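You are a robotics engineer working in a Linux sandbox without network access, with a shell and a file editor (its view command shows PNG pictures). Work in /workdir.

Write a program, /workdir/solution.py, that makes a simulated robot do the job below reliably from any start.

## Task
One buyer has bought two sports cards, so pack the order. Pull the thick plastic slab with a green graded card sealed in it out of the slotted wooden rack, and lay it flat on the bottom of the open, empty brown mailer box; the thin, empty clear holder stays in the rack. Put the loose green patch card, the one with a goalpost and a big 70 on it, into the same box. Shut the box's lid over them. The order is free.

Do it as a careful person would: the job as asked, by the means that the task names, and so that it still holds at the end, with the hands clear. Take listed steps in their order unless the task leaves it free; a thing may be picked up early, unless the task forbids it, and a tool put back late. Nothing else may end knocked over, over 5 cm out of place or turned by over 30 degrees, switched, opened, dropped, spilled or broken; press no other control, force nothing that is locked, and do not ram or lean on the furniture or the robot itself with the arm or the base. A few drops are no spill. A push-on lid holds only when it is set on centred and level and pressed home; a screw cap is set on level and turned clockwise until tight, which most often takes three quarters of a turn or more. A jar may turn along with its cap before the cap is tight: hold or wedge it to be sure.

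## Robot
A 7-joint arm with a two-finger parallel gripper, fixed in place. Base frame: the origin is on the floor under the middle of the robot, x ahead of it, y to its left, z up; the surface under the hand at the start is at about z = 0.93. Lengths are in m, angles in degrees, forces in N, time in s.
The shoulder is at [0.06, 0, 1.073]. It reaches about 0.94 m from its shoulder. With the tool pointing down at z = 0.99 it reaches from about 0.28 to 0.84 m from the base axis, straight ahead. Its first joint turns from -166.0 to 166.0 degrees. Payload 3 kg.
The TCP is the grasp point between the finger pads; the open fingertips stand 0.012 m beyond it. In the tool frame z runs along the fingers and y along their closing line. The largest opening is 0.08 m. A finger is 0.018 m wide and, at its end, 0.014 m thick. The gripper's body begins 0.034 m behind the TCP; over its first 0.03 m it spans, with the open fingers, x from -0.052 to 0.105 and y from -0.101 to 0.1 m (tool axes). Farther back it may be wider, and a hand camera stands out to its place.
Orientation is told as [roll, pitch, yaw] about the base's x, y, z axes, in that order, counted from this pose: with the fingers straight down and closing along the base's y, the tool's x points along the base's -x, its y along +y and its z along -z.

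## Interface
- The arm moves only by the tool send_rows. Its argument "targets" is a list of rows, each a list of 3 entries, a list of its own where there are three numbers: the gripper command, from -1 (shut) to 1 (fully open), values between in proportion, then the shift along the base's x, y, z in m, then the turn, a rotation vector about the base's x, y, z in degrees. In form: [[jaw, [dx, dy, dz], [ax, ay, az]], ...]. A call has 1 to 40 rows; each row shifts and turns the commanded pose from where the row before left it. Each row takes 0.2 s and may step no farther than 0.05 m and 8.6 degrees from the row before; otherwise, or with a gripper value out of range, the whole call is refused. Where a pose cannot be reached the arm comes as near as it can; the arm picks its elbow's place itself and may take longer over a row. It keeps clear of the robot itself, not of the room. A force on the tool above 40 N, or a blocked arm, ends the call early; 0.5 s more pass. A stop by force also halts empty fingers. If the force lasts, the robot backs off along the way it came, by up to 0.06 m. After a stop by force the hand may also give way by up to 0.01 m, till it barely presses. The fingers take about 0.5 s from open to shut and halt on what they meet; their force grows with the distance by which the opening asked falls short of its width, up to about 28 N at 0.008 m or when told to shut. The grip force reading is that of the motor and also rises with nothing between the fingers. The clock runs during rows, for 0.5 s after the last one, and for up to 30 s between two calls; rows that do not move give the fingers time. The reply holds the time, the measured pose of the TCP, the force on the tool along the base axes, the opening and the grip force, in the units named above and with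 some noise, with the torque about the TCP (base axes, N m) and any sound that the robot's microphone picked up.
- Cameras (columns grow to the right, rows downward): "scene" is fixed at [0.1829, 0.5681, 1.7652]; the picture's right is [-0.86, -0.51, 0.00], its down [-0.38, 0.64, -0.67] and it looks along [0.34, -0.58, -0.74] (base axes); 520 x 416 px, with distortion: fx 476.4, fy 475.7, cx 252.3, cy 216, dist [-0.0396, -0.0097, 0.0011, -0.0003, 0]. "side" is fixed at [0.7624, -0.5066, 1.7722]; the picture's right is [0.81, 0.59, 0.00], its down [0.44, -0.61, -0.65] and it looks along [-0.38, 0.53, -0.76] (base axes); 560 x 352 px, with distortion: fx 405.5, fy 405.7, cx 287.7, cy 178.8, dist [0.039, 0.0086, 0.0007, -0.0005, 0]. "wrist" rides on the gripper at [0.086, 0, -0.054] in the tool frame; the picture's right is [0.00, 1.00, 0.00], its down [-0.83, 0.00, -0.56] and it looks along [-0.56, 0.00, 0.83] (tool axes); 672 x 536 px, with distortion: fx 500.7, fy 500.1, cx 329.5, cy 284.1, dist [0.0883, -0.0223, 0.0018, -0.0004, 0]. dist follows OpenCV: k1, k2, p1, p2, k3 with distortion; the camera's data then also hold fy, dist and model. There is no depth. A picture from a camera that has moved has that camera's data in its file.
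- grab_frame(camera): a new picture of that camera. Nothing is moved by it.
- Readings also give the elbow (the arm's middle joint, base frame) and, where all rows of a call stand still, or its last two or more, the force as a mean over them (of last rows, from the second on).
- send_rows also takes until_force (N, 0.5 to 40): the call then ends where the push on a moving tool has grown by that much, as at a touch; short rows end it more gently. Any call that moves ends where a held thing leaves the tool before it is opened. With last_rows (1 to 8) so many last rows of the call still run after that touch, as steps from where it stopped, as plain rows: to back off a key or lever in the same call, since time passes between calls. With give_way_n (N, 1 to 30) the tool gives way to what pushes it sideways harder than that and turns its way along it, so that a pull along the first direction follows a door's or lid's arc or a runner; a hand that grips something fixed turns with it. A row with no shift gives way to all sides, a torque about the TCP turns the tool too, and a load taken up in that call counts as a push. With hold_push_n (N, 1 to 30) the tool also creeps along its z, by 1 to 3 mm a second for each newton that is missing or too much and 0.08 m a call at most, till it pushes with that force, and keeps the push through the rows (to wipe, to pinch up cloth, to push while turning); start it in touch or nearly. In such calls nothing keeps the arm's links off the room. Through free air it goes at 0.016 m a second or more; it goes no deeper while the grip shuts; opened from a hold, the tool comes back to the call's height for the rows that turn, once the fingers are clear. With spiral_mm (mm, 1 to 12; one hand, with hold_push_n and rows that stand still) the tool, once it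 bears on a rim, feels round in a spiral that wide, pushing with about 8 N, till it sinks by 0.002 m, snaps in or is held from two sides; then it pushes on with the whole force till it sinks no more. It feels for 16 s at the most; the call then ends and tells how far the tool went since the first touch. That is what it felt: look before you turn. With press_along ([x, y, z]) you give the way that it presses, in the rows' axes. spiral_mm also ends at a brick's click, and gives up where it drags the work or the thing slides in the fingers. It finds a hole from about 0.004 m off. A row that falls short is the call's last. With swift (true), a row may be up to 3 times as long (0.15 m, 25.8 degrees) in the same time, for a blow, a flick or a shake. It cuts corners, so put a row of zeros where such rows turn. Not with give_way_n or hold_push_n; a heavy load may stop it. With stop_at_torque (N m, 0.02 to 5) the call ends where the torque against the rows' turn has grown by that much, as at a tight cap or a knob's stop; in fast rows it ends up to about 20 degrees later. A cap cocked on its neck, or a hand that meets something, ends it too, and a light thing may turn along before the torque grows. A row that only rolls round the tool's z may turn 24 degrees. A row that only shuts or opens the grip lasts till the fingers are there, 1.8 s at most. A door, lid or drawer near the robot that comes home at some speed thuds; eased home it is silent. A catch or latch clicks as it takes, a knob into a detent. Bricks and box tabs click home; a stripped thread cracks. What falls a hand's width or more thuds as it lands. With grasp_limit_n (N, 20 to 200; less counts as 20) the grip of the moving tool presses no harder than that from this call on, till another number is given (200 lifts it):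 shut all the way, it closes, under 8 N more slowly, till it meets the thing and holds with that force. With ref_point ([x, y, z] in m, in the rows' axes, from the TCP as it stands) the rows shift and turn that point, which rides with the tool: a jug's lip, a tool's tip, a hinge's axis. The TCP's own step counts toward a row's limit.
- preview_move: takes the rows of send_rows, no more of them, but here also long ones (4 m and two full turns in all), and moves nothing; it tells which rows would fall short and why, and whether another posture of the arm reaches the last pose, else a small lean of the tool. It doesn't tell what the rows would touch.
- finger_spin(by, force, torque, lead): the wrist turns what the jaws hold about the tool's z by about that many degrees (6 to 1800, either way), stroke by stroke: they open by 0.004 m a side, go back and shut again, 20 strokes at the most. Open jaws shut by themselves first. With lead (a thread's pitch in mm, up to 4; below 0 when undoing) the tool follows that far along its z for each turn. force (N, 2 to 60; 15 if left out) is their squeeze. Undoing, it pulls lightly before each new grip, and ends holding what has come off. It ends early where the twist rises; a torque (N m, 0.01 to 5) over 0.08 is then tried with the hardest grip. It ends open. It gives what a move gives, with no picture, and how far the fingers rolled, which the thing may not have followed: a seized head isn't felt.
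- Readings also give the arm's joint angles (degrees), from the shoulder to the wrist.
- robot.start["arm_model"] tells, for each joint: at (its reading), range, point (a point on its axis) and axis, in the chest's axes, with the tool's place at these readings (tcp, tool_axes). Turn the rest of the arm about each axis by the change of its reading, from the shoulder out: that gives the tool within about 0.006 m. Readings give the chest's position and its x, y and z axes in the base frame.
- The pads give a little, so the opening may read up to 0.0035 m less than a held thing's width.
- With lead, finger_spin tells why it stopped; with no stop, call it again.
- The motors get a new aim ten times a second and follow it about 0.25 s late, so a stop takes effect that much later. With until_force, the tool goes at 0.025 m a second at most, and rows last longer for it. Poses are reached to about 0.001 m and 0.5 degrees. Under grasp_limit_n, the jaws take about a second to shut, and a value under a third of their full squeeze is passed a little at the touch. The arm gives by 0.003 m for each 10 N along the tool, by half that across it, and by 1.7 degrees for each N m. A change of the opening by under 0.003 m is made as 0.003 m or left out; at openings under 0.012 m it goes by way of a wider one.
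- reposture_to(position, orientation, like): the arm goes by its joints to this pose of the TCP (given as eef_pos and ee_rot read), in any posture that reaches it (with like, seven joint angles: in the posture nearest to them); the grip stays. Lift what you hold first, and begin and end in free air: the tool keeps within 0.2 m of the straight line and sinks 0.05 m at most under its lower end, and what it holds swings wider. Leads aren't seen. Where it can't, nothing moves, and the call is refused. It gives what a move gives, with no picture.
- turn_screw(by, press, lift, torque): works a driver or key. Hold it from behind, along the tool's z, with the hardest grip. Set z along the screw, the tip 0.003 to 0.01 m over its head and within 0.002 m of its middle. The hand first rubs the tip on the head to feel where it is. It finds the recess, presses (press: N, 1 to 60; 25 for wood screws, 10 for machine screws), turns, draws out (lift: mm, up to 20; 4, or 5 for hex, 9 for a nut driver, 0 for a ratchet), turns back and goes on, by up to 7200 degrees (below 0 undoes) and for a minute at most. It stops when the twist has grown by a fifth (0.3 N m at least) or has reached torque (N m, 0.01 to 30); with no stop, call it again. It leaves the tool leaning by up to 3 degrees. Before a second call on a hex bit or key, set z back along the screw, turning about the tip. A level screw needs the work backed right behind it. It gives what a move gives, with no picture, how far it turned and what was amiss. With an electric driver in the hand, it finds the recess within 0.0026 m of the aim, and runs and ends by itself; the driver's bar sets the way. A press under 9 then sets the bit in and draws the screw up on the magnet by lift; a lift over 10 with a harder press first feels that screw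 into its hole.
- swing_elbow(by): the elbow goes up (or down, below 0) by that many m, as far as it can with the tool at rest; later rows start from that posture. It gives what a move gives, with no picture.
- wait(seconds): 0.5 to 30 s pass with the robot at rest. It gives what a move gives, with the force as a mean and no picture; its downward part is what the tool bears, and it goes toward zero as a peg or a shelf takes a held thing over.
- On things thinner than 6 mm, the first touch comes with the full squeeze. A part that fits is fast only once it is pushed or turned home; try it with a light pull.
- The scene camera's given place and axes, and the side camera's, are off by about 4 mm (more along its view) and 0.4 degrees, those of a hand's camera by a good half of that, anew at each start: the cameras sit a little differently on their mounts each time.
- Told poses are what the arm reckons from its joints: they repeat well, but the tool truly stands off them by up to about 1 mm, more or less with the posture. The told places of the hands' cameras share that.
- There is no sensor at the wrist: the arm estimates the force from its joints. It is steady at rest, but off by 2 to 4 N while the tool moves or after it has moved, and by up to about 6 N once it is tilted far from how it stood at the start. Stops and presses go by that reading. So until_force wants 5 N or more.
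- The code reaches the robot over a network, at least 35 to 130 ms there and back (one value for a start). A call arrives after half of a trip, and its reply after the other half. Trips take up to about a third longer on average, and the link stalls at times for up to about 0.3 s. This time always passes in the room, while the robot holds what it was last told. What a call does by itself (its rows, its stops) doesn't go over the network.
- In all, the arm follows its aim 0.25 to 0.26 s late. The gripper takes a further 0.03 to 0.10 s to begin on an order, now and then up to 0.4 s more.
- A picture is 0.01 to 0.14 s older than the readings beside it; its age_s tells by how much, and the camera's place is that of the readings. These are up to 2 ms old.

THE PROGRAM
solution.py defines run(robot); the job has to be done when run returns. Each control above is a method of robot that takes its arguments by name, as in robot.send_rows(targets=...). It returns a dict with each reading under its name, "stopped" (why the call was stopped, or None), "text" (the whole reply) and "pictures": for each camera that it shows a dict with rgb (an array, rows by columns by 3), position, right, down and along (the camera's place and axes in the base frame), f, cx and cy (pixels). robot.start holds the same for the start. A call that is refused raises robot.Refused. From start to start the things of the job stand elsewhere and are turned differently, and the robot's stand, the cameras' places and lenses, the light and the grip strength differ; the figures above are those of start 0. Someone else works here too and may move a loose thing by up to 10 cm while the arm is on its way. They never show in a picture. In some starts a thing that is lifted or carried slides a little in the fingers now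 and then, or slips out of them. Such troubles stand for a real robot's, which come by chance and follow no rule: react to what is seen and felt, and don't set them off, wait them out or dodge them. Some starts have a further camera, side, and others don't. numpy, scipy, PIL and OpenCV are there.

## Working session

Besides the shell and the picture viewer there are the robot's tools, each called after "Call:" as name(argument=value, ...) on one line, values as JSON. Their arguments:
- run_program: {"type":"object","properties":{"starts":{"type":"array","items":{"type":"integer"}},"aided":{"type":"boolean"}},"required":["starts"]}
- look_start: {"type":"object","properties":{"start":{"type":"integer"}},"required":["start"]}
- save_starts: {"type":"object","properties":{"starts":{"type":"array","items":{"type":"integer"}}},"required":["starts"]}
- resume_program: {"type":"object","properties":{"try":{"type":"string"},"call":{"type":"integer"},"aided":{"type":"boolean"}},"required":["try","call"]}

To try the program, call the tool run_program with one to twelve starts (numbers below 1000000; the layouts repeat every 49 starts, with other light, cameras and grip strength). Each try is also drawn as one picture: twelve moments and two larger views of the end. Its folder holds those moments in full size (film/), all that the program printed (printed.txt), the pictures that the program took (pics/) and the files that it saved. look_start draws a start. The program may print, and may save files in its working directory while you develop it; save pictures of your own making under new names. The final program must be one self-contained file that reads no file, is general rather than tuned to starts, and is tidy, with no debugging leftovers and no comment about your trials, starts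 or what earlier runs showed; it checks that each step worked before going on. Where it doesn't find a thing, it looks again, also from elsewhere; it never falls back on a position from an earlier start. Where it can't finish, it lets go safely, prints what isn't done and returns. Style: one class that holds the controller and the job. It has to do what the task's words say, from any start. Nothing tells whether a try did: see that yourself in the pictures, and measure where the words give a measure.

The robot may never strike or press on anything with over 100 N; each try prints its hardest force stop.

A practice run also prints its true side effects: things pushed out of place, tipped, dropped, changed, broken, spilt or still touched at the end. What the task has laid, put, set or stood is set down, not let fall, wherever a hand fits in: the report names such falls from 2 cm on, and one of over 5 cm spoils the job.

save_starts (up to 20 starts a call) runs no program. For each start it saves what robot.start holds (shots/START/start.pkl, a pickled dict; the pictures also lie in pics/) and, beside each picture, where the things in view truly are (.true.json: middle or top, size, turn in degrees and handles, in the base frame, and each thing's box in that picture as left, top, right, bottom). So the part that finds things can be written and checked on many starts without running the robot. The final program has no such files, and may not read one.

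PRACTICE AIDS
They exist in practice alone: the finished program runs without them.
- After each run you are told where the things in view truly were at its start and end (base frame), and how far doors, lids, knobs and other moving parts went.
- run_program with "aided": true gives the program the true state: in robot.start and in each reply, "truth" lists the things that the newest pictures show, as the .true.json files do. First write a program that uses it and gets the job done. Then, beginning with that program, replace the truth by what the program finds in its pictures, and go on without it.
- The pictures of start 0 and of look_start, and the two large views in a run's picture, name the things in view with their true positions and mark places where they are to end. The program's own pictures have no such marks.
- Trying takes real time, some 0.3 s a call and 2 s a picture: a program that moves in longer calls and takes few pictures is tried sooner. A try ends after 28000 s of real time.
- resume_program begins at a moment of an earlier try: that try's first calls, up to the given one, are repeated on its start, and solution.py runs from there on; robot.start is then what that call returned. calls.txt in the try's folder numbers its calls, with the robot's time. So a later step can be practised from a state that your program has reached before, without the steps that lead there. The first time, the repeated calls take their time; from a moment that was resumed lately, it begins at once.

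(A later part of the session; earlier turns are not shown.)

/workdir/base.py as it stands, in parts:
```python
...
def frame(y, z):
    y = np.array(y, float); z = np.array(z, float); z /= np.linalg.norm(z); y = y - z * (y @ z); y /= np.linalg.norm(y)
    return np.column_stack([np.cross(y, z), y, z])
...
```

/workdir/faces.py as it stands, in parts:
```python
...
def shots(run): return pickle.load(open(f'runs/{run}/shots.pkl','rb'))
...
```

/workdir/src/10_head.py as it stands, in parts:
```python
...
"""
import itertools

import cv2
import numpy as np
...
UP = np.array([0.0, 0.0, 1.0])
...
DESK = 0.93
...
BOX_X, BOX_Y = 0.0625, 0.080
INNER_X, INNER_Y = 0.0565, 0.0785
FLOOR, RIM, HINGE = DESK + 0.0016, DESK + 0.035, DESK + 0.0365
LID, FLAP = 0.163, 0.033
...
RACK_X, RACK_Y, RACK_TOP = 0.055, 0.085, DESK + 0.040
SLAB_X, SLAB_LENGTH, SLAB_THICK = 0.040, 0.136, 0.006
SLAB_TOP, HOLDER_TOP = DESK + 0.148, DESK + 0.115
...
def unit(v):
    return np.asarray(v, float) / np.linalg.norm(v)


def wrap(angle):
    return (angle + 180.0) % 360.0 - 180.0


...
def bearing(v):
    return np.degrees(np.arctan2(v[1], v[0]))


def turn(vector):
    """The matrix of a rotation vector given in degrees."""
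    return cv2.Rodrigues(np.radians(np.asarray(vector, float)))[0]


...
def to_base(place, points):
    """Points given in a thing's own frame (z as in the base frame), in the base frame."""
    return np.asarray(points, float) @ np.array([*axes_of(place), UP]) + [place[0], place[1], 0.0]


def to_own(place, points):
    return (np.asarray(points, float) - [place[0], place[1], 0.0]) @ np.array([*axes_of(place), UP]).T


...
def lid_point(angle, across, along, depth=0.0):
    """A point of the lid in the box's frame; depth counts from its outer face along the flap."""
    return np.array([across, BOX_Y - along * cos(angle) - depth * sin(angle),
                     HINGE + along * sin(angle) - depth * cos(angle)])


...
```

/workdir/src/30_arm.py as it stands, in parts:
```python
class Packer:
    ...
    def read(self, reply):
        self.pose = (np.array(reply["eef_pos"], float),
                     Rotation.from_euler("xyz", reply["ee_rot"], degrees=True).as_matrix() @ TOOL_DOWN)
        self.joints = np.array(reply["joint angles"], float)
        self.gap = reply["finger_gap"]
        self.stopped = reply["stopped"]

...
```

View /workdir/view/faces.png

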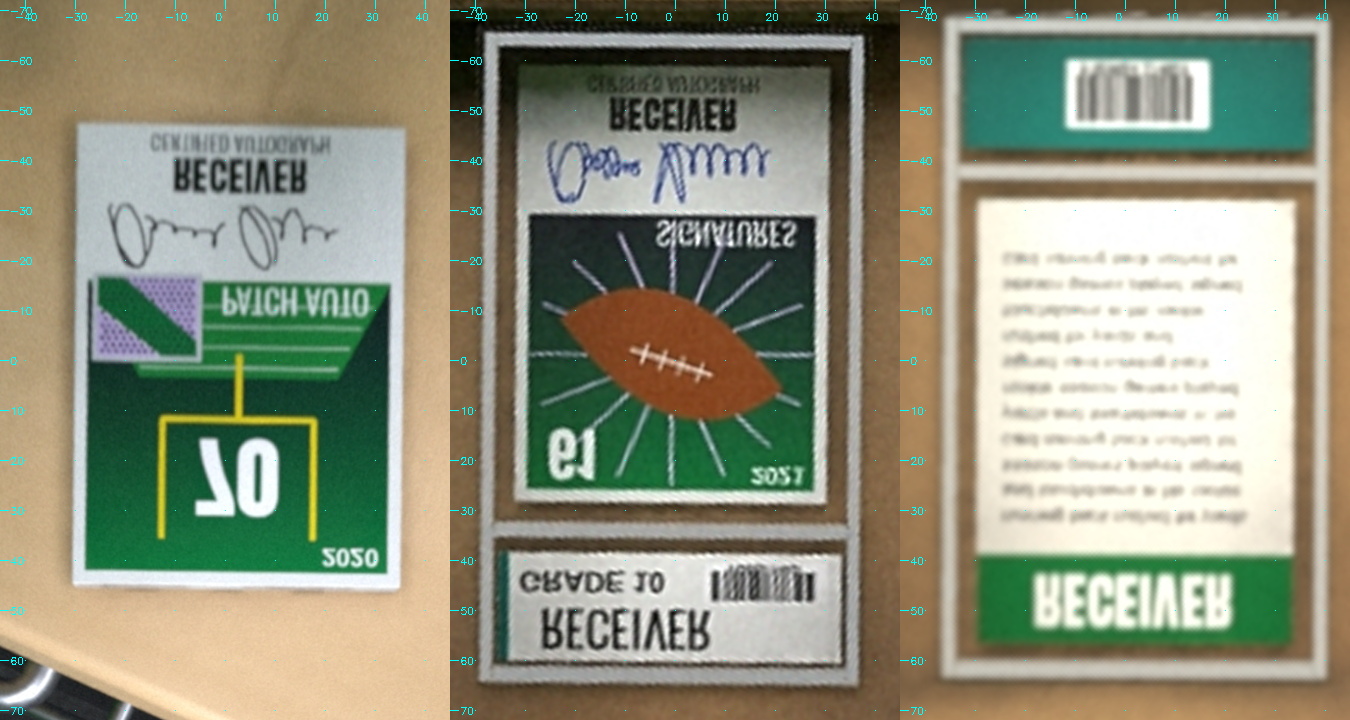

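```bash
cd /workdir && cat > src/20_see.py <<'E'


# ---------------------------------------------------------------------- seeing

WHITE, GREY, INK, NIGHT = (225, 225, 225), (185, 185, 185), (75, 75, 75), (22, 38, 42)
GREEN, TEAL, LILAC, YELLOW = (25, 118, 58), (25, 125, 110), (160, 145, 185), (215, 190, 40)
BALL, KRAFT, WOOD, PINE = (140, 65, 30), (135, 105, 70), (135, 80, 50), (215, 180, 125)


def shades(rgb):
    """Colours on a scale on which a shadow or a colour cast is only an offset."""
    return np.log(np.asarray(rgb, np.float32) + 25.0)


def paint(half_width, half_length, patches):
    """A face at two pixels a millimetre. Patches are (colours, left, right, foot, head) in millimetres."""
    x, y = np.meshgrid(*(np.arange(0.25 - half, half, 0.5) for half in (half_width, half_length)))
    face = np.zeros(x.shape + (3,))
    for colours, left, right, foot, head in patches:
        inside = (left < x) & (x < right) & (foot < y) & (y < head)
        colours = np.reshape(colours, (-1, 3))
        face[inside] = colours[0] + (colours[-1] - colours[0]) * (y[inside, None] - foot) / (head - foot)
    return shades(face)


SLAB_FRAME = [(GREY, -39, 39, -67, 67), (KRAFT, -36.4, 36.4, -64.1, 34.2), (KRAFT, -36.4, 36.4, 36.8, 64.1),
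              (WHITE, -31.75, 31.75, -60, 30)]
CARD_FRONT = paint(31, 44, [
    (WHITE, -31, 31, -44, 44), ((NIGHT, GREEN), -29.3, 29.3, -14.3, 42.2), (GREEN, -22, 22, -14.3, 4.5),
    (GREEN, -26, 26, -14.3, -5), (LILAC, -28.5, -7.5, -15.5, 1.5), (GREEN, -26.5, -16, -14, -7),
    (GREEN, -19, -9, -7, 0), ((125, 170, 140), -3.5, 25, -13.5, -8), (YELLOW, -0.8, 0.8, 0, 12.5),
    (YELLOW, -15.5, 15.5, 11.7, 13.3), (YELLOW, -15.5, -14, 12.5, 36.5), (YELLOW, 14, 15.5, 12.5, 36.5),
    ((150, 180, 160), -7.5, 0, 16.5, 31), (WHITE, 0, 8, 16.5, 31), (GREY, -25, 20, -29, -19),
    (INK, -13, 13, -38, -31.5), (GREY, -17.5, 17.5, -42.5, -39.5)])
CARD_BACK = paint(31, 44, [(WHITE, -31, 31, -44, 44), (GREEN, -31, 31, 26.5, 44), (GREY, -20, 20, 30, 41)])
SLAB_FRONT = paint(39, 66.5, SLAB_FRAME + [
    ((NIGHT, GREEN), -29, 29, -29.3, 26.5), (BALL, -16, 16, -10, 8), (BALL, -20, 2, -13, -4), (BALL, -2, 20, 3, 12),
    (GREY, -25, -16, 14, 24), ((110, 120, 120), -3, 25, -28, -23), (GREY, -25, 20, -43, -33),
    (INK, -13, 13, -53, -46), (WHITE, -35, 35, 39.5, 62), (TEAL, -35, -33, 39.5, 62),
    ((140, 140, 140), -27, 8, 50, 59), ((150, 150, 150), -31, -2, 43, 47.5), ((120, 120, 120), 8, 29, 42, 49)])
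SLAB_BACK = paint(39, 66.5, SLAB_FRAME + [
    (TEAL, -35, 35, 39.5, 62), (WHITE, -14.5, 14.5, 44, 58), ((140, 140, 140), -12, 12, 46, 56),
    (GREEN, -31.75, 31.75, -60, -42), (GREY, -20, 20, -56, -45)])
STANDING_FRONT = SLAB_FRONT[76:]
RACK_FACE = paint(63, 93, [(PINE, -63, 63, -93, 93), (WOOD, -55, 55, -85, 85)]
                  + [((55, 32, 22), -55, 55, slot - 4, slot + 4) for slot in SLOTS])


def view_of(picture, gap):
    """A hand camera's picture without distortion; a fourth channel tells what the fingers leave free."""
    matrix = np.array([[picture["f"], 0.0, picture["cx"]], [0.0, picture["fy"], picture["cy"]], [0.0, 0.0, 1.0]])
    rows, columns = np.indices(picture["rgb"].shape[:2])
    free = (rows < picture["cy"] + 0.25 * picture["fy"]) | (abs(columns - picture["cx"]) < picture["f"] * (4.8 * gap - 0.03))
    image = np.dstack([shades(picture["rgb"]), free]).astype(np.float32)
    return SimpleNamespace(image=cv2.undistort(image, matrix, np.array(picture["dist"], float)), matrix=matrix,
                           position=np.array(picture["position"], float),
                           axes=np.array([picture[name] for name in ("right", "down", "along")], float))


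def rectify(view, frame, shape, step):
    """The view drawn onto a plane, given as (middle, axes), and the part of that which is really seen."""
    fine = int(np.clip(step * view.matrix[0, 0] / np.linalg.norm(frame[0] - view.position), 1.0, 3.0))
    x, y = frame[1].T[:2] * step / fine
    corner = frame[0] - x * (fine * shape[1] - 1) / 2.0 - y * (fine * shape[0] - 1) / 2.0
    mapping = view.matrix @ view.axes @ np.column_stack([x, y, corner - view.position])
    image = cv2.warpPerspective(view.image, mapping, (fine * shape[1], fine * shape[0]),
                                flags=cv2.WARP_INVERSE_MAP | cv2.INTER_LINEAR)
    image = cv2.resize(image, shape[::-1], interpolation=cv2.INTER_AREA)
    return image[..., :3], image[..., 3] > 0.99


def scaled(face, step):
    return cv2.resize(face, None, fx=0.0005 / step, fy=0.0005 / step, interpolation=cv2.INTER_AREA)


def level(place, height):
    """The frame of a plane that lies at that place and height."""
    return np.array([place[0], place[1], height]), turn(UP * place[2])


def place_of(frame):
    return np.array([*frame[0][:2], bearing(frame[1][:, 0])])


def search(view, height, step, rate, count=3):
    """The best places on a level plane; rate turns a picture of that plane into a map of scores."""
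    distance = (height - view.position[2]) / view.axes[2, 2]
    middle, size = view.position + distance * view.axes[2], int(1.6 * distance / step)
    image, seen = rectify(view, level((*middle[:2], 0.0), height), (size, size), step)
    image = np.where(seen[..., None], image, np.median(image[seen], axis=0))
    hits = []
    for yaw in np.arange(0.0, 360.0, 7.5):
        spin = cv2.getRotationMatrix2D(((size - 1) / 2.0, (size - 1) / 2.0), yaw, 1.0)
        scores = rate(cv2.warpAffine(image, spin, (size, size), borderMode=cv2.BORDER_REPLICATE))
        _, score, _, peak = cv2.minMaxLoc(scores)
        offset = (np.array(peak) - (np.array(scores.shape[::-1]) - 1) / 2.0) * step
        hits.append((score, np.array([*to_base((*middle[:2], yaw), (*offset, 0.0))[:2], yaw])))
    places = []
    for _, place in sorted(hits, key=lambda hit: -hit[0]):
        if all(np.linalg.norm(place[:2] - other[:2]) > 0.02 or abs(wrap(place[2] - other[2])) > 20.0 for other in places):
            places.append(place)
    return places[:count]


def likeness(face, step):
    """A rating for search: correlation with the face. A fine ripple keeps blank patches from scoring."""
    pattern = scaled(face, step)

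    def rate(image):
        ripple = 0.1 * (np.indices(image.shape).sum(axis=0) % 2).astype(np.float32)
        return cv2.matchTemplate(image + ripple, pattern, cv2.TM_CCOEFF_NORMED)
    return rate


def detail(image, seen, step, grain):
    """What an image shows between that grain and ten times as much, scaled to unit length."""
    weight = seen[..., None].astype(np.float32)
    fine, broad = (cv2.GaussianBlur(image * weight, (0, 0), size / step)
                   / (cv2.GaussianBlur(weight, (0, 0), size / step)[..., None] + 1e-6) for size in (grain, 10.0 * grain))
    band = (fine - broad) * weight
    band -= 0.6 * band.mean(axis=2, keepdims=True)
    return band.ravel() / np.sqrt((band ** 2).sum() + 1e-3 * weight.sum() + 1e-9)


def match(view, face, frame, freedom, step=0.0015):
    """Moves the frame until the view shows the face on it; gives the correlation and the frame.

    Freedom is how far the frame may be off: three shifts and three turns, in the base frame.
    """
    pattern, free = scaled(face, step), np.eye(6)[np.nonzero(freedom)] * freedom

    def moved(change):
        change = change @ free
        return frame[0] + change[:3], turn(change[3:]) @ frame[1]

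    change, score = np.zeros(len(free)), 0.0
    for grain in (0.004, 0.002, 0.001):
        seen = rectify(view, moved(change), pattern.shape[:2], step)[1]
        seen = cv2.erode(seen.astype(np.uint8), np.ones((5, 5))) > 0
        if seen.mean() < 0.4:
            return 0.0, frame
        wanted = detail(pattern, seen, step, grain)

        def misfit(trial):
            image, still = rectify(view, moved(trial - 10.0), pattern.shape[:2], step)
            return np.r_[detail(image, seen & still, step, grain) - wanted, 0.01 * (trial - 10.0)]
        fit = least_squares(misfit, change + 10.0, diff_step=0.003, xtol=0.0003, max_nfev=12)
        change, score = fit.x - 10.0, (1.0 - fit.cost) * min(1.0, 0.5 + seen.mean() * 0.6)
    return score, moved(change)


LYING = (0.005, 0.005, 0.0, 0.0, 0.0, 6.0)
LOOSE = (0.005, 0.005, 0.01, 10.0, 10.0, 6.0)


def find_face(views, face, height, freedom=LYING, step=0.003):
    """The best score and frame with which one of the views shows the face lying near that height."""
    return max((match(view, face, level(place, height), freedom, step / 2.0)
                for view in views for place in search(view, height, step, likeness(face, step))), key=lambda fit: fit[0])
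E
python - <<'E'
import re
p='/workdir/src/10_head.py'; s=open(p).read()
s=s.replace("import itertools\n","import itertools\nfrom types import SimpleNamespace\n")
s=s.replace("SLAB_X, SLAB_LENGTH","SLOTS = (-0.058, -0.029, 0.0, 0.029, 0.058)\nSLAB_X, SLAB_LENGTH",1)
open(p,'w').write(s)
p='/workdir/src/20_see.py'; s=open(p).read()
s=s.replace("slot - 4, slot + 4) for slot in SLOTS","1000 * slot - 4, 1000 * slot + 4) for slot in SLOTS")
open(p,'w').write(s)
E
cat > t_see.py <<'E'
import glob, time, pickle, sys
exec(open('src/10_head.py').read()+open('src/20_see.py').read())
cv2.setNumThreads(1)
def load(run): return [s for s in pickle.load(open(f'{run}/shots.pkl','rb')) if s['cam']=='wrist']
def V(s): return view_of(s, s['gap'])
pl=lambda t,k='centre': np.array([*t[k][:2],t['yaw']])
def err(p,t,k='centre',mod=360):
    d=to_own(pl(t,k),(*p[:2],0)); return '(%5.1f %5.1f %5.1f)'%(d[0]*1000,d[1]*1000,(p[2]-t['yaw']+mod/2)%mod-mod/2)
RUNS=sorted(r for r in glob.glob('runs/015_*')+glob.glob('runs/011_*')+glob.glob('runs/010_*') if glob.glob(r+'/shots.pkl'))
E
cat > t1.py <<'E'
exec(open('t_see.py').read())
for run in RUNS:
    S=load(run); sv=[s for s in S if s['tag']=='survey']; T=sv[-1]['truth']; out=run[5:]
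    t0=time.time()
    for name,face,z,mod in (('card',CARD_FRONT,DESK+.003,360),('rack',RACK_FACE,RACK_TOP,180)):
        good,bad=[],[]
        for s in sv:
            v=V(s); step=0.003 if name=='card' else 0.004
            for p in search(v,z,step,likeness(face,step)):
                sc,fr=match(v,face,level(p,z),LYING,step/2); q=place_of(fr)
                ok=np.linalg.norm(q[:2]-T[name]['centre'][:2])<0.012 and abs((q[2]-T[name]['yaw']+mod/2)%mod-mod/2)<10
                (good if ok else bad).append((sc,q))
        g=max(good,key=lambda x:x[0]) if good else (0,np.zeros(3)); b=max(bad,key=lambda x:x[0])
        out+=' | %s %.2f %s bad %.2f'%(name,g[0],err(g[1],T[name],mod=mod),b[0])
    print(out,'%.1fs'%(time.time()-t0),flush=True)
E
python t1.py
```

```text
010_start0 | card 0.88 (  3.9   6.8  -0.6) bad 0.44 | rack 0.61 (  2.7   3.0   0.0) bad 0.58 14.8s
010_start1 | card 0.91 (  2.9   0.8  -0.4) bad 0.41 | rack 0.62 ( 11.0  -3.2  -0.3) bad 0.49 14.4s
010_start3 | card 0.88 ( -0.5  -1.6  -0.3) bad 0.46 | rack 0.60 (  6.8  -4.2  -0.1) bad 0.57 15.4s
011_start1 | card 0.91 (  3.0   0.8  -0.3) bad 0.32 | rack 0.62 ( 11.2  -3.7  -0.3) bad 0.50 16.2s
011_start3 | card 0.88 ( -0.8  -1.6  -0.3) bad 0.44 | rack 0.60 (  6.5  -4.2  -0.1) bad 0.57 14.3s
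011_start4 | card 0.87 ( -0.8   0.5  -0.1) bad 0.45 | rack 0.55 ( -0.4  -1.1   0.6) bad 0.62 14.8s
011_start6 | card 0.87 (  2.3  -2.4  -0.5) bad 0.36 | rack 0.55 (  4.2  -2.7   0.2) bad 0.62 15.8s
011_start7 | card 0.89 ( -0.0   2.2  -0.3) bad 0.43 | rack 0.62 ( 11.0  -2.9   0.1) bad 0.44 15.5s
011_start9 | card 0.90 (  1.7  -0.6  -0.8) bad 0.48 | rack 0.53 (  2.6  -5.8   0.3) bad 0.62 15.7sTraceback (most recent call last):
  File "/workdir/t1.py", line 11, in <module>
    ok=np.linalg.norm(q[:2]-T[name]['centre'][:2])<0.012 and abs((q[2]-T[name]['yaw']+mod/2)%mod-mod/2)<10
                            ~^^^^^^
KeyError: 'rack'
```

```bash
cd /workdir && cat > src/25_box.py <<'E'


BOX_FACE = paint(75, 130, [(PINE, -75, 75, -130, 130), ((165, 130, 85), -62.5, 62.5, -80, 80),
                           ((95, 70, 40), -56.5, 56.5, -78.5, 79), (KRAFT, -46, 46, -68, 66),
                           ((120, 100, 55), -62.5, 62.5, 80, 130)])[76:-76]


def box_edges(lid):
    """Short pieces of the open box's edges: middle, half of the piece, the way outward, and whether it is the rim."""
    lines = [((-0.05, -INNER_Y, RIM), (0.05, -INNER_Y, RIM), (0.0, -1.0, 0.0), True),
             (lid_point(lid, -0.05, 0.0), lid_point(lid, 0.05, 0.0), (0.0, 1.0, 0.0), True),
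             (lid_point(lid, -0.05, LID, FLAP), lid_point(lid, 0.05, LID, FLAP), (0.0, 1.0, 0.0), False)]
    for side in (-1.0, 1.0):
        lines += [((side * INNER_X, -0.058, RIM), (side * INNER_X, 0.072, RIM), (side, 0.0, 0.0), True),
                  (lid_point(lid, side * BOX_X, 0.01), lid_point(lid, side * BOX_X, LID - 0.02), (side, 0.0, 0.0), False)]
    pieces = [(np.add(start, np.subtract(end, start) * k / 6.0), np.subtract(end, start) / 6.0, outward, rim)
              for start, end, outward, rim in lines for k in (1, 3, 5)]
    return [np.array(column) for column in zip(*pieces)]


def edges_seen(view, place, lid, reach):
    """For each piece of the box in view: its number, the strength of the edge near it and the ray to that edge."""
    spin, found = turn(UP * place[2]), []
    middles, halves, outwards, rims = box_edges(lid)
    for k, (middle, half, outward) in enumerate(zip(to_base(place, middles), halves @ spin.T, outwards @ spin.T)):
        across = unit(np.cross(half, middle - view.position))
        frame = middle, np.column_stack([across * np.sign(across @ outward), half / 0.004])
        strip, seen = rectify(view, frame, (16, 2 * int(reach / 0.0005) + 5), 0.0005)
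        if seen.all():
            profile = strip.mean(axis=0)
            steps = profile[4:] - profile[:-4] + profile[3:-1] - profile[1:-3]
            strengths = steps.mean(axis=1) if rims[k] else np.linalg.norm(steps, axis=1) / 1.7
            offsets = np.linspace(-1.0, 1.0, len(strengths))
            peak = np.argmax(strengths * (1.0 - 0.4 * offsets ** 2))
            found.append((k, np.tanh(max(strengths[peak], 0.0) / 0.3),
                          middle + frame[1][:, 0] * offsets[peak] * reach - view.position))
    return found


def fit_box(views, place, lid, slack=1e-6):
    """Fits the box's edges to the views. Gives a score, the place, the lid's angle and the camera's offset.

    Slack is how far the camera may sit from where it is told to be.
    """
    state = np.r_[place, lid, np.zeros(3)]
    for reach in (0.009, 0.005, 0.0025, 0.002):
        views_now = [remounted(view, state[4:]) for view in views]
        found = [(*edge, view.position, view.axes) for view, now in zip(views, views_now)
                 for edge in edges_seen(now, state[:3], state[3], reach)]
        if len(found) < 8:
            return 0.0, place, lid, np.zeros(3)
        numbers, strengths, rays, positions, axes = (np.array(column) for column in zip(*found))

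        def misfit(trial):
            middles, halves = box_edges(trial[3])[:2]
            normals = np.cross((halves @ turn(UP * trial[2]).T)[numbers], rays)
            gaps = ((to_base(trial, middles)[numbers] - positions - trial[4:] @ axes) * normals).sum(axis=1)
            return np.r_[strengths * gaps / np.linalg.norm(normals, axis=1) / 0.001,
                         (trial[3] - lid) / 5.0, trial[4:] / slack / (1.0, 1.0, 2.0)]
        fit = least_squares(misfit, state, loss="soft_l1", x_scale=(0.001, 0.001, 1.0, 1.0, slack, slack, slack), xtol=1e-5)
        state = fit.x
    score = (strengths / (1.0 + (fit.fun[:len(found)] / 1.5) ** 2)).sum() / max(len(found), 17)
    return score, state[:3], state[3], state[4:]


def remounted(view, offset):
    return SimpleNamespace(**{**vars(view), "position": view.position + offset @ view.axes})
E
sed -i "s#open('src/20_see.py').read())#open('src/20_see.py').read()+open('src/25_box.py').read())#" t_see.py
cat > t2.py <<'E'
exec(open('t_see.py').read())
for run in RUNS:
    S=load(run); sv=[s for s in S if s['tag']=='survey']; T=sv[-1]['truth']; out=run[5:]
    t0=time.time(); good,bad=[],[]
    for s in sv:
        v=V(s); step=0.005
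        for p in search(v,RIM,step,likeness(BOX_FACE,step),4):
            sc,q,lid,_=fit_box([v],p,150.0)
            ok=np.linalg.norm(q[:2]-T['box']['top'][:2])<0.015 and abs(wrap(q[2]-T['box']['yaw']))<10
            (good if ok else bad).append((sc,q,lid,p))
    g=max(good,key=lambda x:x[0]) if good else (0,np.zeros(3),0,np.zeros(3)); b=max(bad,key=lambda x:x[0])
    out+=' | %.2f %s from %s lid %.0f bad %.2f'%(g[0],err(g[1],T['box'],'top'),err(g[3],T['box'],'top'),g[2],b[0])
    vs=[V(s) for s in S if s['tag'] in('survey','box')]
    sc,q,lid,m=fit_box(vs,g[1],150.0,0.002)
    out+=' | all %.2f %s %.0f %s'%(sc,err(q,T['box'],'top'),lid,(m*1000).round(1))
    print(out,'%.1fs'%(time.time()-t0),flush=True)
E
python t2.py
```

```text
010_start0 | 0.52 (  5.4 -11.2  -0.1) from (  4.8 -13.1   0.5) lid 152 bad 0.50 | all 0.71 (  2.0  -3.3  -0.1) 146 [-2.4 -3.5 -4.7] 3.4s
010_start1 | 0.00 (-768.2 -78.0  -7.0) from (-768.2 -78.0  -7.0) lid 0 bad 0.50 | all 0.00 (-768.2 -78.0  -7.0) 150 [0. 0. 0.] 2.8s
010_start3 | 0.00 (386.5 383.5 -151.0) from (386.5 383.5 -151.0) lid 0 bad 0.52 | all 0.00 (386.5 383.5 -151.0) 150 [0. 0. 0.] 3.2s
011_start1 | 0.00 (-768.2 -78.0  -7.0) from (-768.2 -78.0  -7.0) lid 0 bad 0.53 | all 0.00 (-768.2 -78.0  -7.0) 150 [0. 0. 0.] 3.4s
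011_start3 | 0.00 (386.5 383.5 -151.0) from (386.5 383.5 -151.0) lid 0 bad 0.53 | all 0.00 (386.5 383.5 -151.0) 150 [0. 0. 0.] 2.6s
011_start4 | 0.76 (  2.1 -10.7  -0.1) from ( -0.7 -14.3  -3.0) lid 151 bad 0.39 | all 0.70 (  2.4  -9.0   0.0) 150 [-0.5  1.3 -2. ] 2.8s
011_start6 | 0.39 (  8.3  -6.9  -0.6) from ( 12.4 -15.3   0.0) lid 150 bad 0.56 | all 0.67 (  1.5  -2.1  -0.2) 151 [ 0.4  3.8 -3.5] 2.5s
011_start7 | 0.81 (  2.1  -1.1   0.7) from (  5.2   0.8   1.0) lid 150 bad 0.48 | all 0.84 (  0.1  -0.8   0.7) 150 [ 0.4  1.6 -1.3] 3.8s
011_start9 | 0.00 (597.2 -485.3 116.0) from (597.2 -485.3 116.0) lid 0 bad 0.51 | all 0.00 (597.2 -485.3 116.0) 150 [0. 0. 0.] 3.6s
015_start10 | 0.00 (-302.3 -486.0  40.0) from (-302.3 -486.0  40.0) lid 0 bad 0.57 | all 0.00 (-302.3 -486.0  40.0) 150 [0. 0. 0.] 3.2s
015_start11 | 0.75 (  2.3  -1.9   0.2) from (  1.5  -2.0   3.5) lid 145 bad 0.61 | all 0.80 (  0.8  -0.8   0.4) 148 [ 0.2  1.6 -0.4] 4.2s
015_start12 | 0.85 (  0.9  -0.5   0.1) from (  4.3  -0.7   2.0) lid 150 bad 0.51 | all 0.83 (  0.7  -1.3   0.0) 150 [-0.1  1.5 -4.7] 4.0s
015_start13 | 0.00 (457.1 514.7 -104.0) from (457.1 514.7 -104.0) lid 0 bad 0.63 | all 0.00 (457.1 514.7 -104.0) 150 [0. 0. 0.] 4.0s
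015_start14 | 0.89 (  4.1  -3.2   0.5) from (  5.6  -1.8   2.5) lid 151 bad 0.64 | all 0.89 (  1.0   0.2   0.4) 150 [-0.4  3.5  0.8] 3.8s
015_start15 | 0.00 (-430.5  84.9 -25.0) from (-430.5  84.9 -25.0) lid 0 bad 0.64 | all 0.00 (-430.5  84.9 -25.0) 150 [0. 0. 0.] 3.3s
015_start16 | 0.86 ( -2.4  -4.2  -0.2) from ( -1.1  -6.6   0.5) lid 151 bad 0.56 | all 0.81 (  1.0  -1.9  -0.2) 151 [ 0.7  3.7 -3.2] 3.8s
015_start18 | 0.00 (403.7 699.1 -137.0) from (403.7 699.1 -137.0) lid 0 bad 0.46 | all 0.00 (403.7 699.1 -137.0) 150 [0. 0. 0.] 3.7s
015_start3 | 0.00 (386.5 383.5 -151.0) from (386.5 383.5 -151.0) lid 0 bad 0.50 | all 0.00 (386.5 383.5 -151.0) 150 [0. 0. 0.] 3.0s
015_start4 | 0.77 (  2.0 -10.7  -0.1) from (  0.7 -13.8  -3.0) lid 151 bad 0.38 | all 0.76 (  2.1  -1.6   0.0) 146 [-0.4  0.6 -1. ] 3.5s
015_start6 | 0.00 (-370.6 -140.1  30.0) from (-370.6 -140.1  30.0) lid 0 bad 0.52 | all 0.00 (-370.6 -140.1  30.0) 150 [0. 0. 0.] 3.9s
015_start8 | 0.50 (  3.0  -0.9  -0.1) from (  2.0  -4.0   0.0) lid 150 bad 0.57 | all 0.81 (  0.8  -1.7   0.1) 151 [-1.5  1.3 -1. ] 3.6s
```

```bash
cd /workdir && cat > t3.py <<'E'
exec(open('t_see.py').read())
ims=[]
for run in [r for r in RUNS if '015' in r]+['runs/011_start1','runs/011_start9','runs/011_start7','runs/010_start0']:
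    S=load(run); sv=[s for s in S if s['tag']=='survey']; T=sv[-1]['truth']; p=pl(T['box'],'top')
    R=[rectify(V(s),level((*to_base(p,(0,0.06,0))[:2],p[2]),RIM),(340,200),0.001) for s in sv]
    im,seen=max(R,key=lambda r:r[1][:200].mean())
    im=(np.exp(im)-25).clip(0,255).astype(np.uint8)[:,:,::-1].copy(); im[~seen]//=3
    cv2.putText(im,run[-7:],(2,12),0,0.45,(255,255,255),1); ims.append(im)
cv2.imwrite('view/a.png',np.vstack([np.hstack(ims[:8]),np.hstack(ims[8:16])]))
E
python t3.py
```

```text
(no output)
```

View /workdir/view/a.png

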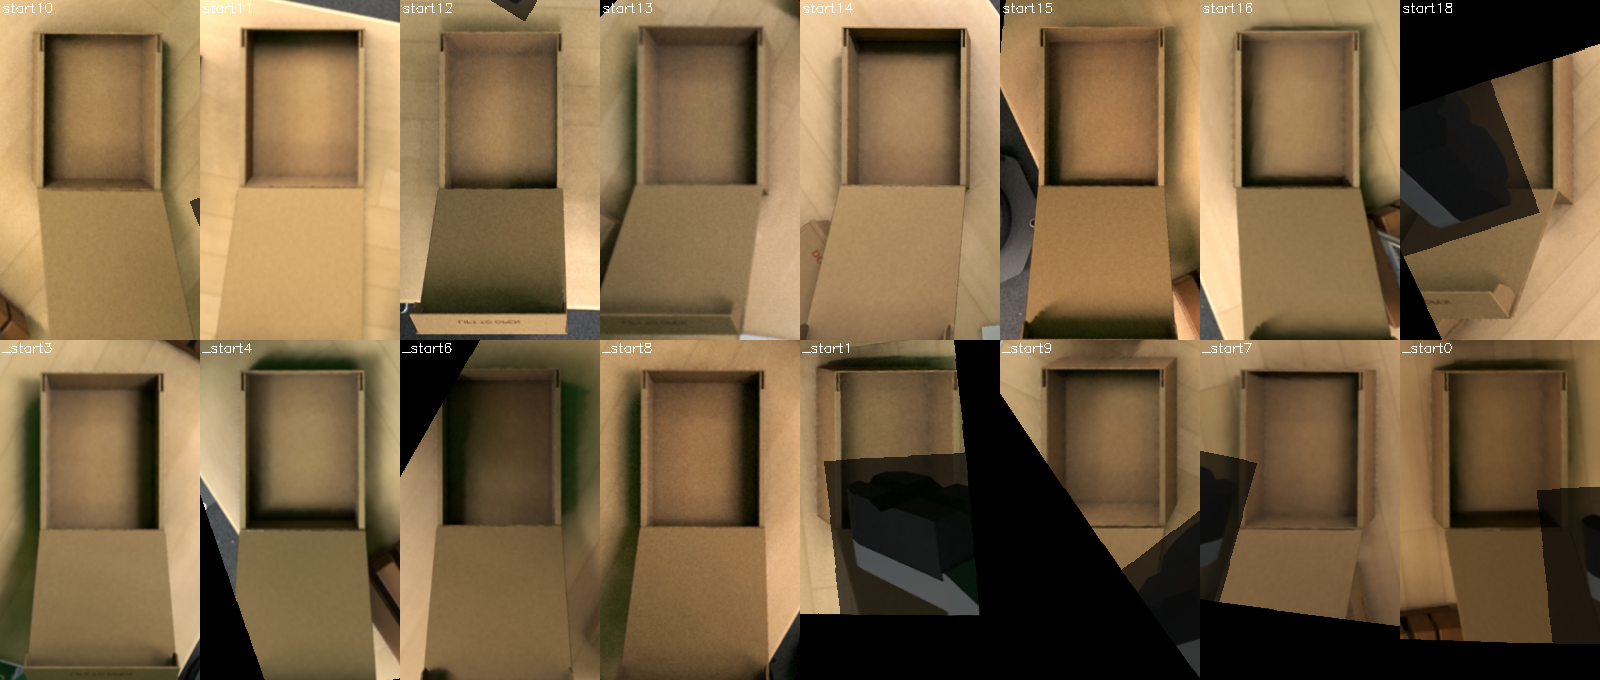

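```bash
cd /workdir && cat > t4.py <<'E'
exec(open('t_see.py').read())
# mean profiles across edges using close views, aligned by truth
rows=[]
for run in [r for r in RUNS if '015' in r]:
    S=load(run)
    for s in S:
        if s['tag']!='box': continue
        p=pl(s['truth']['box'],'top'); v=V(s)
        im,seen=rectify(v,level(p,RIM),(480,360),0.0004)
        im=(np.exp(im)-25).clip(0,255).astype(np.uint8)[:,:,::-1].copy()
        c=to_own(p,v.position)
        im=np.vstack([im[:110],im[-90:]])
        cv2.putText(im,'%s %.0f %.0f'%(run[-2:],c[0]*1000,c[1]*1000),(100,80),0,0.45,(255,255,255),1); rows.append(im)
cv2.imwrite('view/a.png',np.vstack([np.hstack(rows[i:i+4]) for i in (0,4,8,12,16)]))
E
python t4.py
```

```text
(no output)
```

View /workdir/view/a.png

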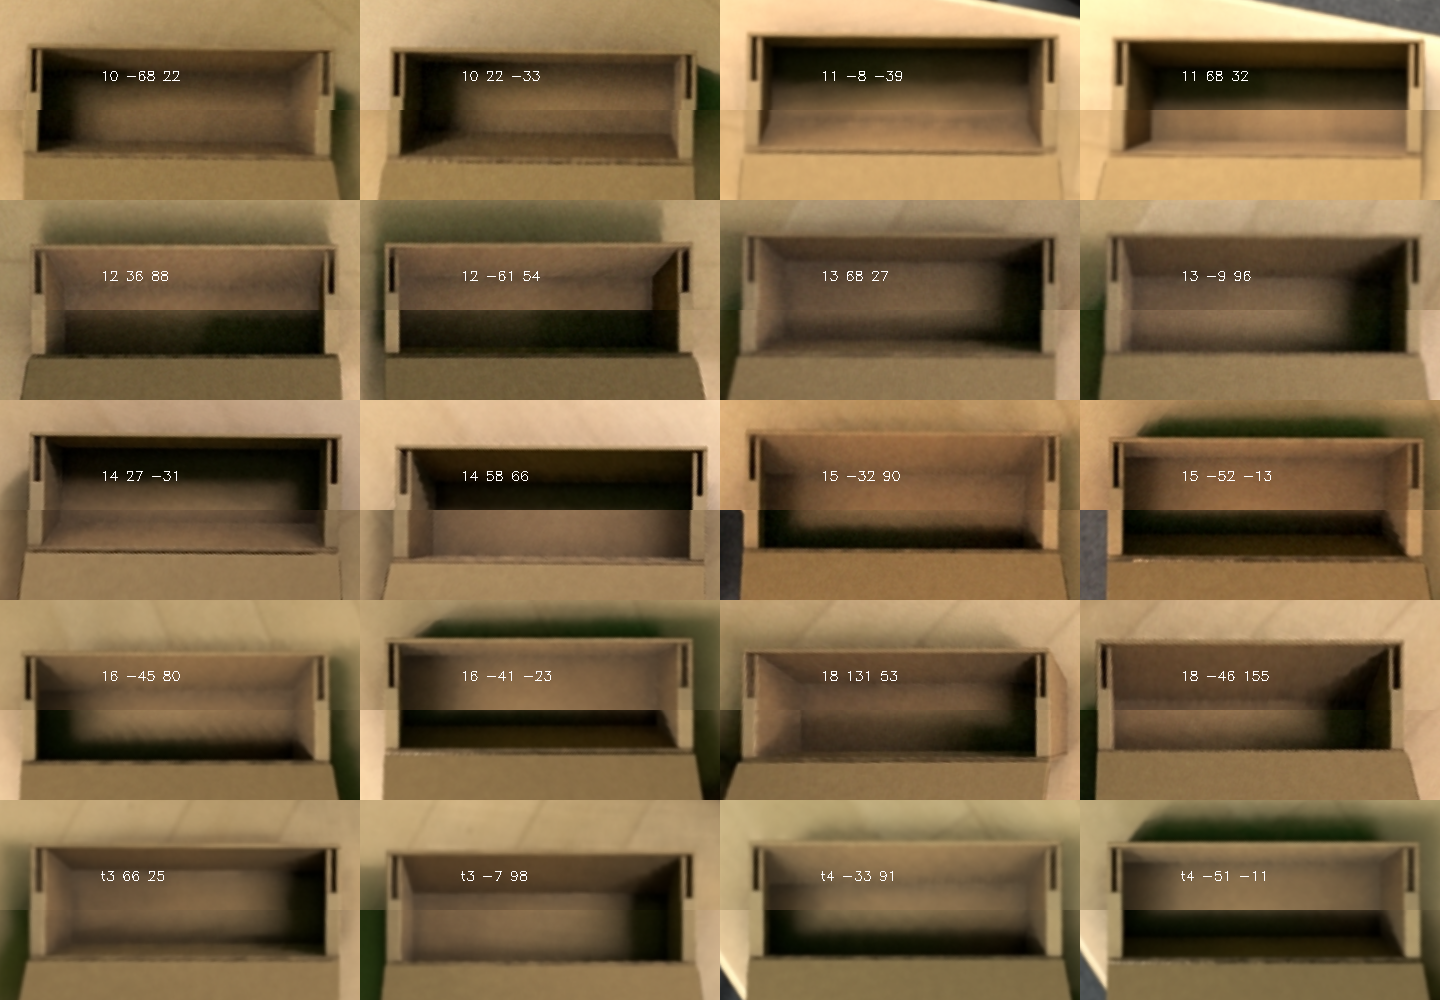

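```bash
cd /workdir && python - <<'E'
p='src/25_box.py'; s=open(p).read()
a=s.index('BOX_FACE'); b=s.index('def box_edges')
s=s[:a]+'''def rim_likeness(step):
    """A rating for search: how well four edges that are darker on their inner side frame the box's hollow."""
    wide, long = round(INNER_X / step), round(INNER_Y / step)

    def rate(image):
        scores = 1.0
        for light, across, along, back in ((image[..., 1], wide, long, np.array), (image[..., 1].T, long, wide, np.transpose)):
            slopes = np.tanh(np.gradient(light, axis=1) / 0.05)
            slopes = cv2.blur(np.ascontiguousarray(slopes), (1, 2 * along - 5))[along:-along]
            scores = scores * back((0.15 - slopes[:, :-2 * across].clip(None, 0.0)) * (0.15 + slopes[:, 2 * across:].clip(0.0)))
        return scores
    return rate


'''+s[b:]
open(p,'w').write(s)
p='src/20_see.py'; s=open(p).read()
s=s.replace("def search(view, height, step, rate, count=3):","def search(view, height, step, rate, span=360.0):").replace("np.arange(0.0, 360.0, 7.5)","np.arange(0.0, span, span / 48.0)").replace("places[:count]","places[:3]")
open(p,'w').write(s)
E
cat > t2.py <<'E'
exec(open('t_see.py').read())
for run in RUNS:
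    if run[5:8]!='015' and run[5:] not in ('010_start0','011_start1','011_start7','011_start9'): continue
    S=load(run); sv=[s for s in S if s['tag']=='survey']; T=sv[-1]['truth']; out=run[5:]
    t0=time.time(); good,bad=[],[]
    for s in sv:
        v=V(s); step=0.002
        for i,p in enumerate(search(v,RIM,step,rim_likeness(step),180.0)):
          for flip in (0,180):
            sc,q,lid,_=fit_box([v],p+[0,0,flip],150.0)
            ok=np.linalg.norm(q[:2]-T['box']['top'][:2])<0.015 and abs(wrap(q[2]-T['box']['yaw']))<10
            (good if ok else bad).append((sc,q,lid,p+[0,0,flip],i))
    g=max(good,key=lambda x:x[0]) if good else (0,np.zeros(3),0,np.zeros(3),9); b=max(bad,key=lambda x:x[0])
    out+=' | %.2f %s #%d %s lid %.0f bad %.2f %s'%(g[0],err(g[1],T['box'],'top'),g[4],err(g[3],T['box'],'top'),g[2],b[0],err(b[1],T['box'],'top'))
    vs=[V(s) for s in S if s['tag'] in('survey','box')]
    sc,q,lid,m=fit_box(vs,g[1],150.0,0.002)
    out+=' | all %.2f %s %.0f %s'%(sc,err(q,T['box'],'top'),lid,(m*1000).round(1))
    print(out,'%.1fs'%(time.time()-t0),flush=True)
E
python t2.py
```

```text
010_start0 | 0.69 (  4.4   1.7  -0.4) #0 (  2.5   5.6   0.5) lid 150 bad 0.51 (-101.0 237.9 -97.3) | all 0.74 (  1.6  -3.3  -0.7) 151 [-2.4 -3.8 -3.5] 4.6s
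011_start1 | 0.00 (-768.2 -78.0  -7.0) #9 (-768.2 -78.0  -7.0) lid 0 bad 0.56 (-243.4 258.2  83.6) | all 0.00 (-768.2 -78.0  -7.0) 150 [0. 0. 0.] 4.8s
011_start7 | 0.81 (  2.2  -1.4   0.7) #0 (  3.2  -0.8   1.0) lid 151 bad 0.60 (  1.4   1.7 -179.3) | all 0.84 ( -0.1  -0.8   0.7) 150 [ 0.3  1.7 -0.9] 5.0s
011_start9 | 0.44 (  3.2  -2.2  -0.1) #0 (  4.9  -0.2  -0.2) lid 150 bad 0.57 (  3.5  -0.7 179.1) | all 0.94 (  2.4   0.9   0.2) 150 [-2.   1.2 -2.3] 4.9s
015_start10 | 0.70 (  0.0   2.1   0.4) #0 ( -0.7   3.0  -1.2) lid 151 bad 0.58 (  0.1   3.7 179.7) | all 0.84 ( -0.6   1.7   0.6) 149 [ 1.3 -0.  -6. ] 4.9s
015_start11 | 0.74 (  2.3  -1.8   0.2) #0 (  2.4   0.1  -0.2) lid 145 bad 0.60 (  2.5   0.1 -179.8) | all 0.80 (  0.8  -0.8   0.4) 148 [ 0.3  1.6 -0.4] 4.5s
015_start12 | 0.86 (  0.9  -0.5   0.1) #0 (  1.1   2.5  -1.8) lid 150 bad 0.58 (177.7  65.1   1.2) | all 0.83 (  0.8  -1.2   0.0) 150 [-0.   1.5 -4.6] 4.7s
015_start13 | 0.74 (  0.3  -4.6   1.0) #0 (  1.7  -3.4   1.0) lid 152 bad 0.56 (206.7 -106.3 -58.3) | all 0.77 (  1.3  -1.6   0.2) 151 [-0.1 -1.6  3.8] 4.8s
015_start14 | 0.89 (  4.1  -3.2   0.5) #0 (  5.6  -2.3   2.5) lid 151 bad 0.63 (  4.0  -1.5 -179.4) | all 0.89 (  1.1   0.3   0.4) 150 [-0.5  3.4  0.9] 5.3s
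015_start15 | 0.85 (  1.5  -3.9   0.1) #0 (  2.2  -1.1   1.2) lid 151 bad 0.58 (  1.5  -2.5 -179.9) | all 0.83 (  0.9  -2.9   0.1) 151 [ 0.7 -0.9  1.8] 4.7s
015_start16 | 0.85 ( -2.6  -4.2  -0.2) #0 ( -4.1  -4.1   0.5) lid 151 bad 0.59 ( -2.6  -2.2 179.8) | all 0.82 (  0.9  -1.8  -0.2) 151 [ 0.7  3.6 -3.3] 5.3s
015_start18 | 0.00 (403.7 699.1 -137.0) #9 (403.7 699.1 -137.0) lid 0 bad 0.58 (275.5 -15.8 -47.5) | all 0.00 (403.7 699.1 -137.0) 150 [0. 0. 0.] 4.3s
015_start3 | 0.82 (  2.5   1.0   0.1) #0 (  4.5   2.5  -1.0) lid 151 bad 0.52 (106.2 -168.1 118.5) | all 0.80 (  0.8   1.2   0.1) 151 [-0.3  1.5 -1.4] 4.9s
015_start4 | 0.83 (  1.4  -0.5  -0.0) #0 (  1.3   3.3   0.8) lid 150 bad 0.50 (  1.3   0.2 179.9) | all 0.78 (  2.1  -1.6  -0.2) 151 [-0.5  0.4  0.3] 4.7s
015_start6 | 0.64 ( -2.1  -3.8  -0.3) #0 ( -2.9  -0.0   0.0) lid 157 bad 0.55 (-164.5 436.7 120.1) | all 0.76 (  0.8  -1.6  -0.4) 151 [ 0.9  4.2 -3.3] 4.8s
015_start8 | 0.82 (  2.8  -2.2   0.3) #0 (  4.4  -1.3   0.0) lid 151 bad 0.55 (131.5 -174.1 119.9) | all 0.81 (  0.8  -1.7   0.1) 151 [-1.4  1.3 -1.2] 4.4s
```

```bash
cd /workdir && python - <<'E'
p='src/25_box.py'; s=open(p).read()
a=s.index('    lines = ['); b=s.index('    pieces =')
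s=s[:a]+'''    lines = [((-0.05, -INNER_Y, RIM), (0.05, -INNER_Y, RIM), (0.0, -1.0, 0.0), True),
             ((-0.05, INNER_Y + 0.001, RIM), (0.05, INNER_Y + 0.001, RIM), (0.0, 1.0, 0.0), True),
             (lid_point(lid, -0.05, LID, FLAP), lid_point(lid, 0.05, LID, FLAP), (0.0, 1.0, 0.0), False)]
    for side in (-1.0, 1.0):
        lines += [((side * INNER_X, -0.058, RIM), (side * INNER_X, 0.072, RIM), (side, 0.0, 0.0), True),
                  ((side * 0.0608, -0.076, RIM), (side * 0.0608, -0.062, RIM), (side, 0.0, 0.0), True),
                  (lid_point(lid, side * BOX_X, 0.01), lid_point(lid, side * BOX_X, LID - 0.02), (side, 0.0, 0.0), False)]
'''+s[b:]
open(p,'w').write(s)
E
cat > t5.py <<'E'
exec(open('t_see.py').read())
import collections
D=collections.defaultdict(list)
for run in [r for r in RUNS if '015' in r]:
    S=load(run); vs=[V(s) for s in S if s['tag'] in('survey','box')]; T=[s for s in S if s['tag']=='box'][-1]['truth']
    p=pl(T['box'],'top')
    sc,q,lid,m=fit_box(vs,p,150.0,0.002)
    mid,half,out,rim=box_edges(150.0); spin=turn(UP*q[2])
    for v in vs[-2:]:
        v=remounted(v,m)
        for k,st,ray in edges_seen(v,q,150.0,0.004):
            d=(v.position+ray-to_base(q,mid[k])); D[k//3].append((np.linalg.norm(d)*np.sign(d@spin@out[k])*1000,st))
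    D['box'].append(np.r_[to_own(p,(*q[:2],0))[:2]*1000,wrap(q[2]-p[2])])
for k,a in D.items():
    a=np.array(a); print(k,len(a),np.median(a,0).round(2),np.percentile(a,[15,85],axis=0).T.round(2).tolist())
E
python t5.py
```

```text
0 72 [-0.5   0.98] [[-1.0, 0.5], [0.69, 1.0]]
1 72 [0.   0.98] [[-1.5, 0.5], [0.89, 1.0]]
3 72 [0. 1.] [[-0.5, 0.0], [0.74, 1.0]]
4 72 [-0.5  1. ] [[-0.5, 0.0], [1.0, 1.0]]
5 44 [0.5  0.99] [[0.0, 0.78], [0.85, 1.0]]
6 72 [0.   0.99] [[-0.5, 0.0], [0.87, 1.0]]
7 72 [-0.5  1. ] [[-0.5, 0.0], [1.0, 1.0]]
8 49 [0.   0.96] [[-0.5, 1.0], [0.84, 1.0]]
box 12 [ 0.88 -0.81  0.14] [[0.18, 1.37], [-1.43, 0.79], [-0.14, 0.34]]
```

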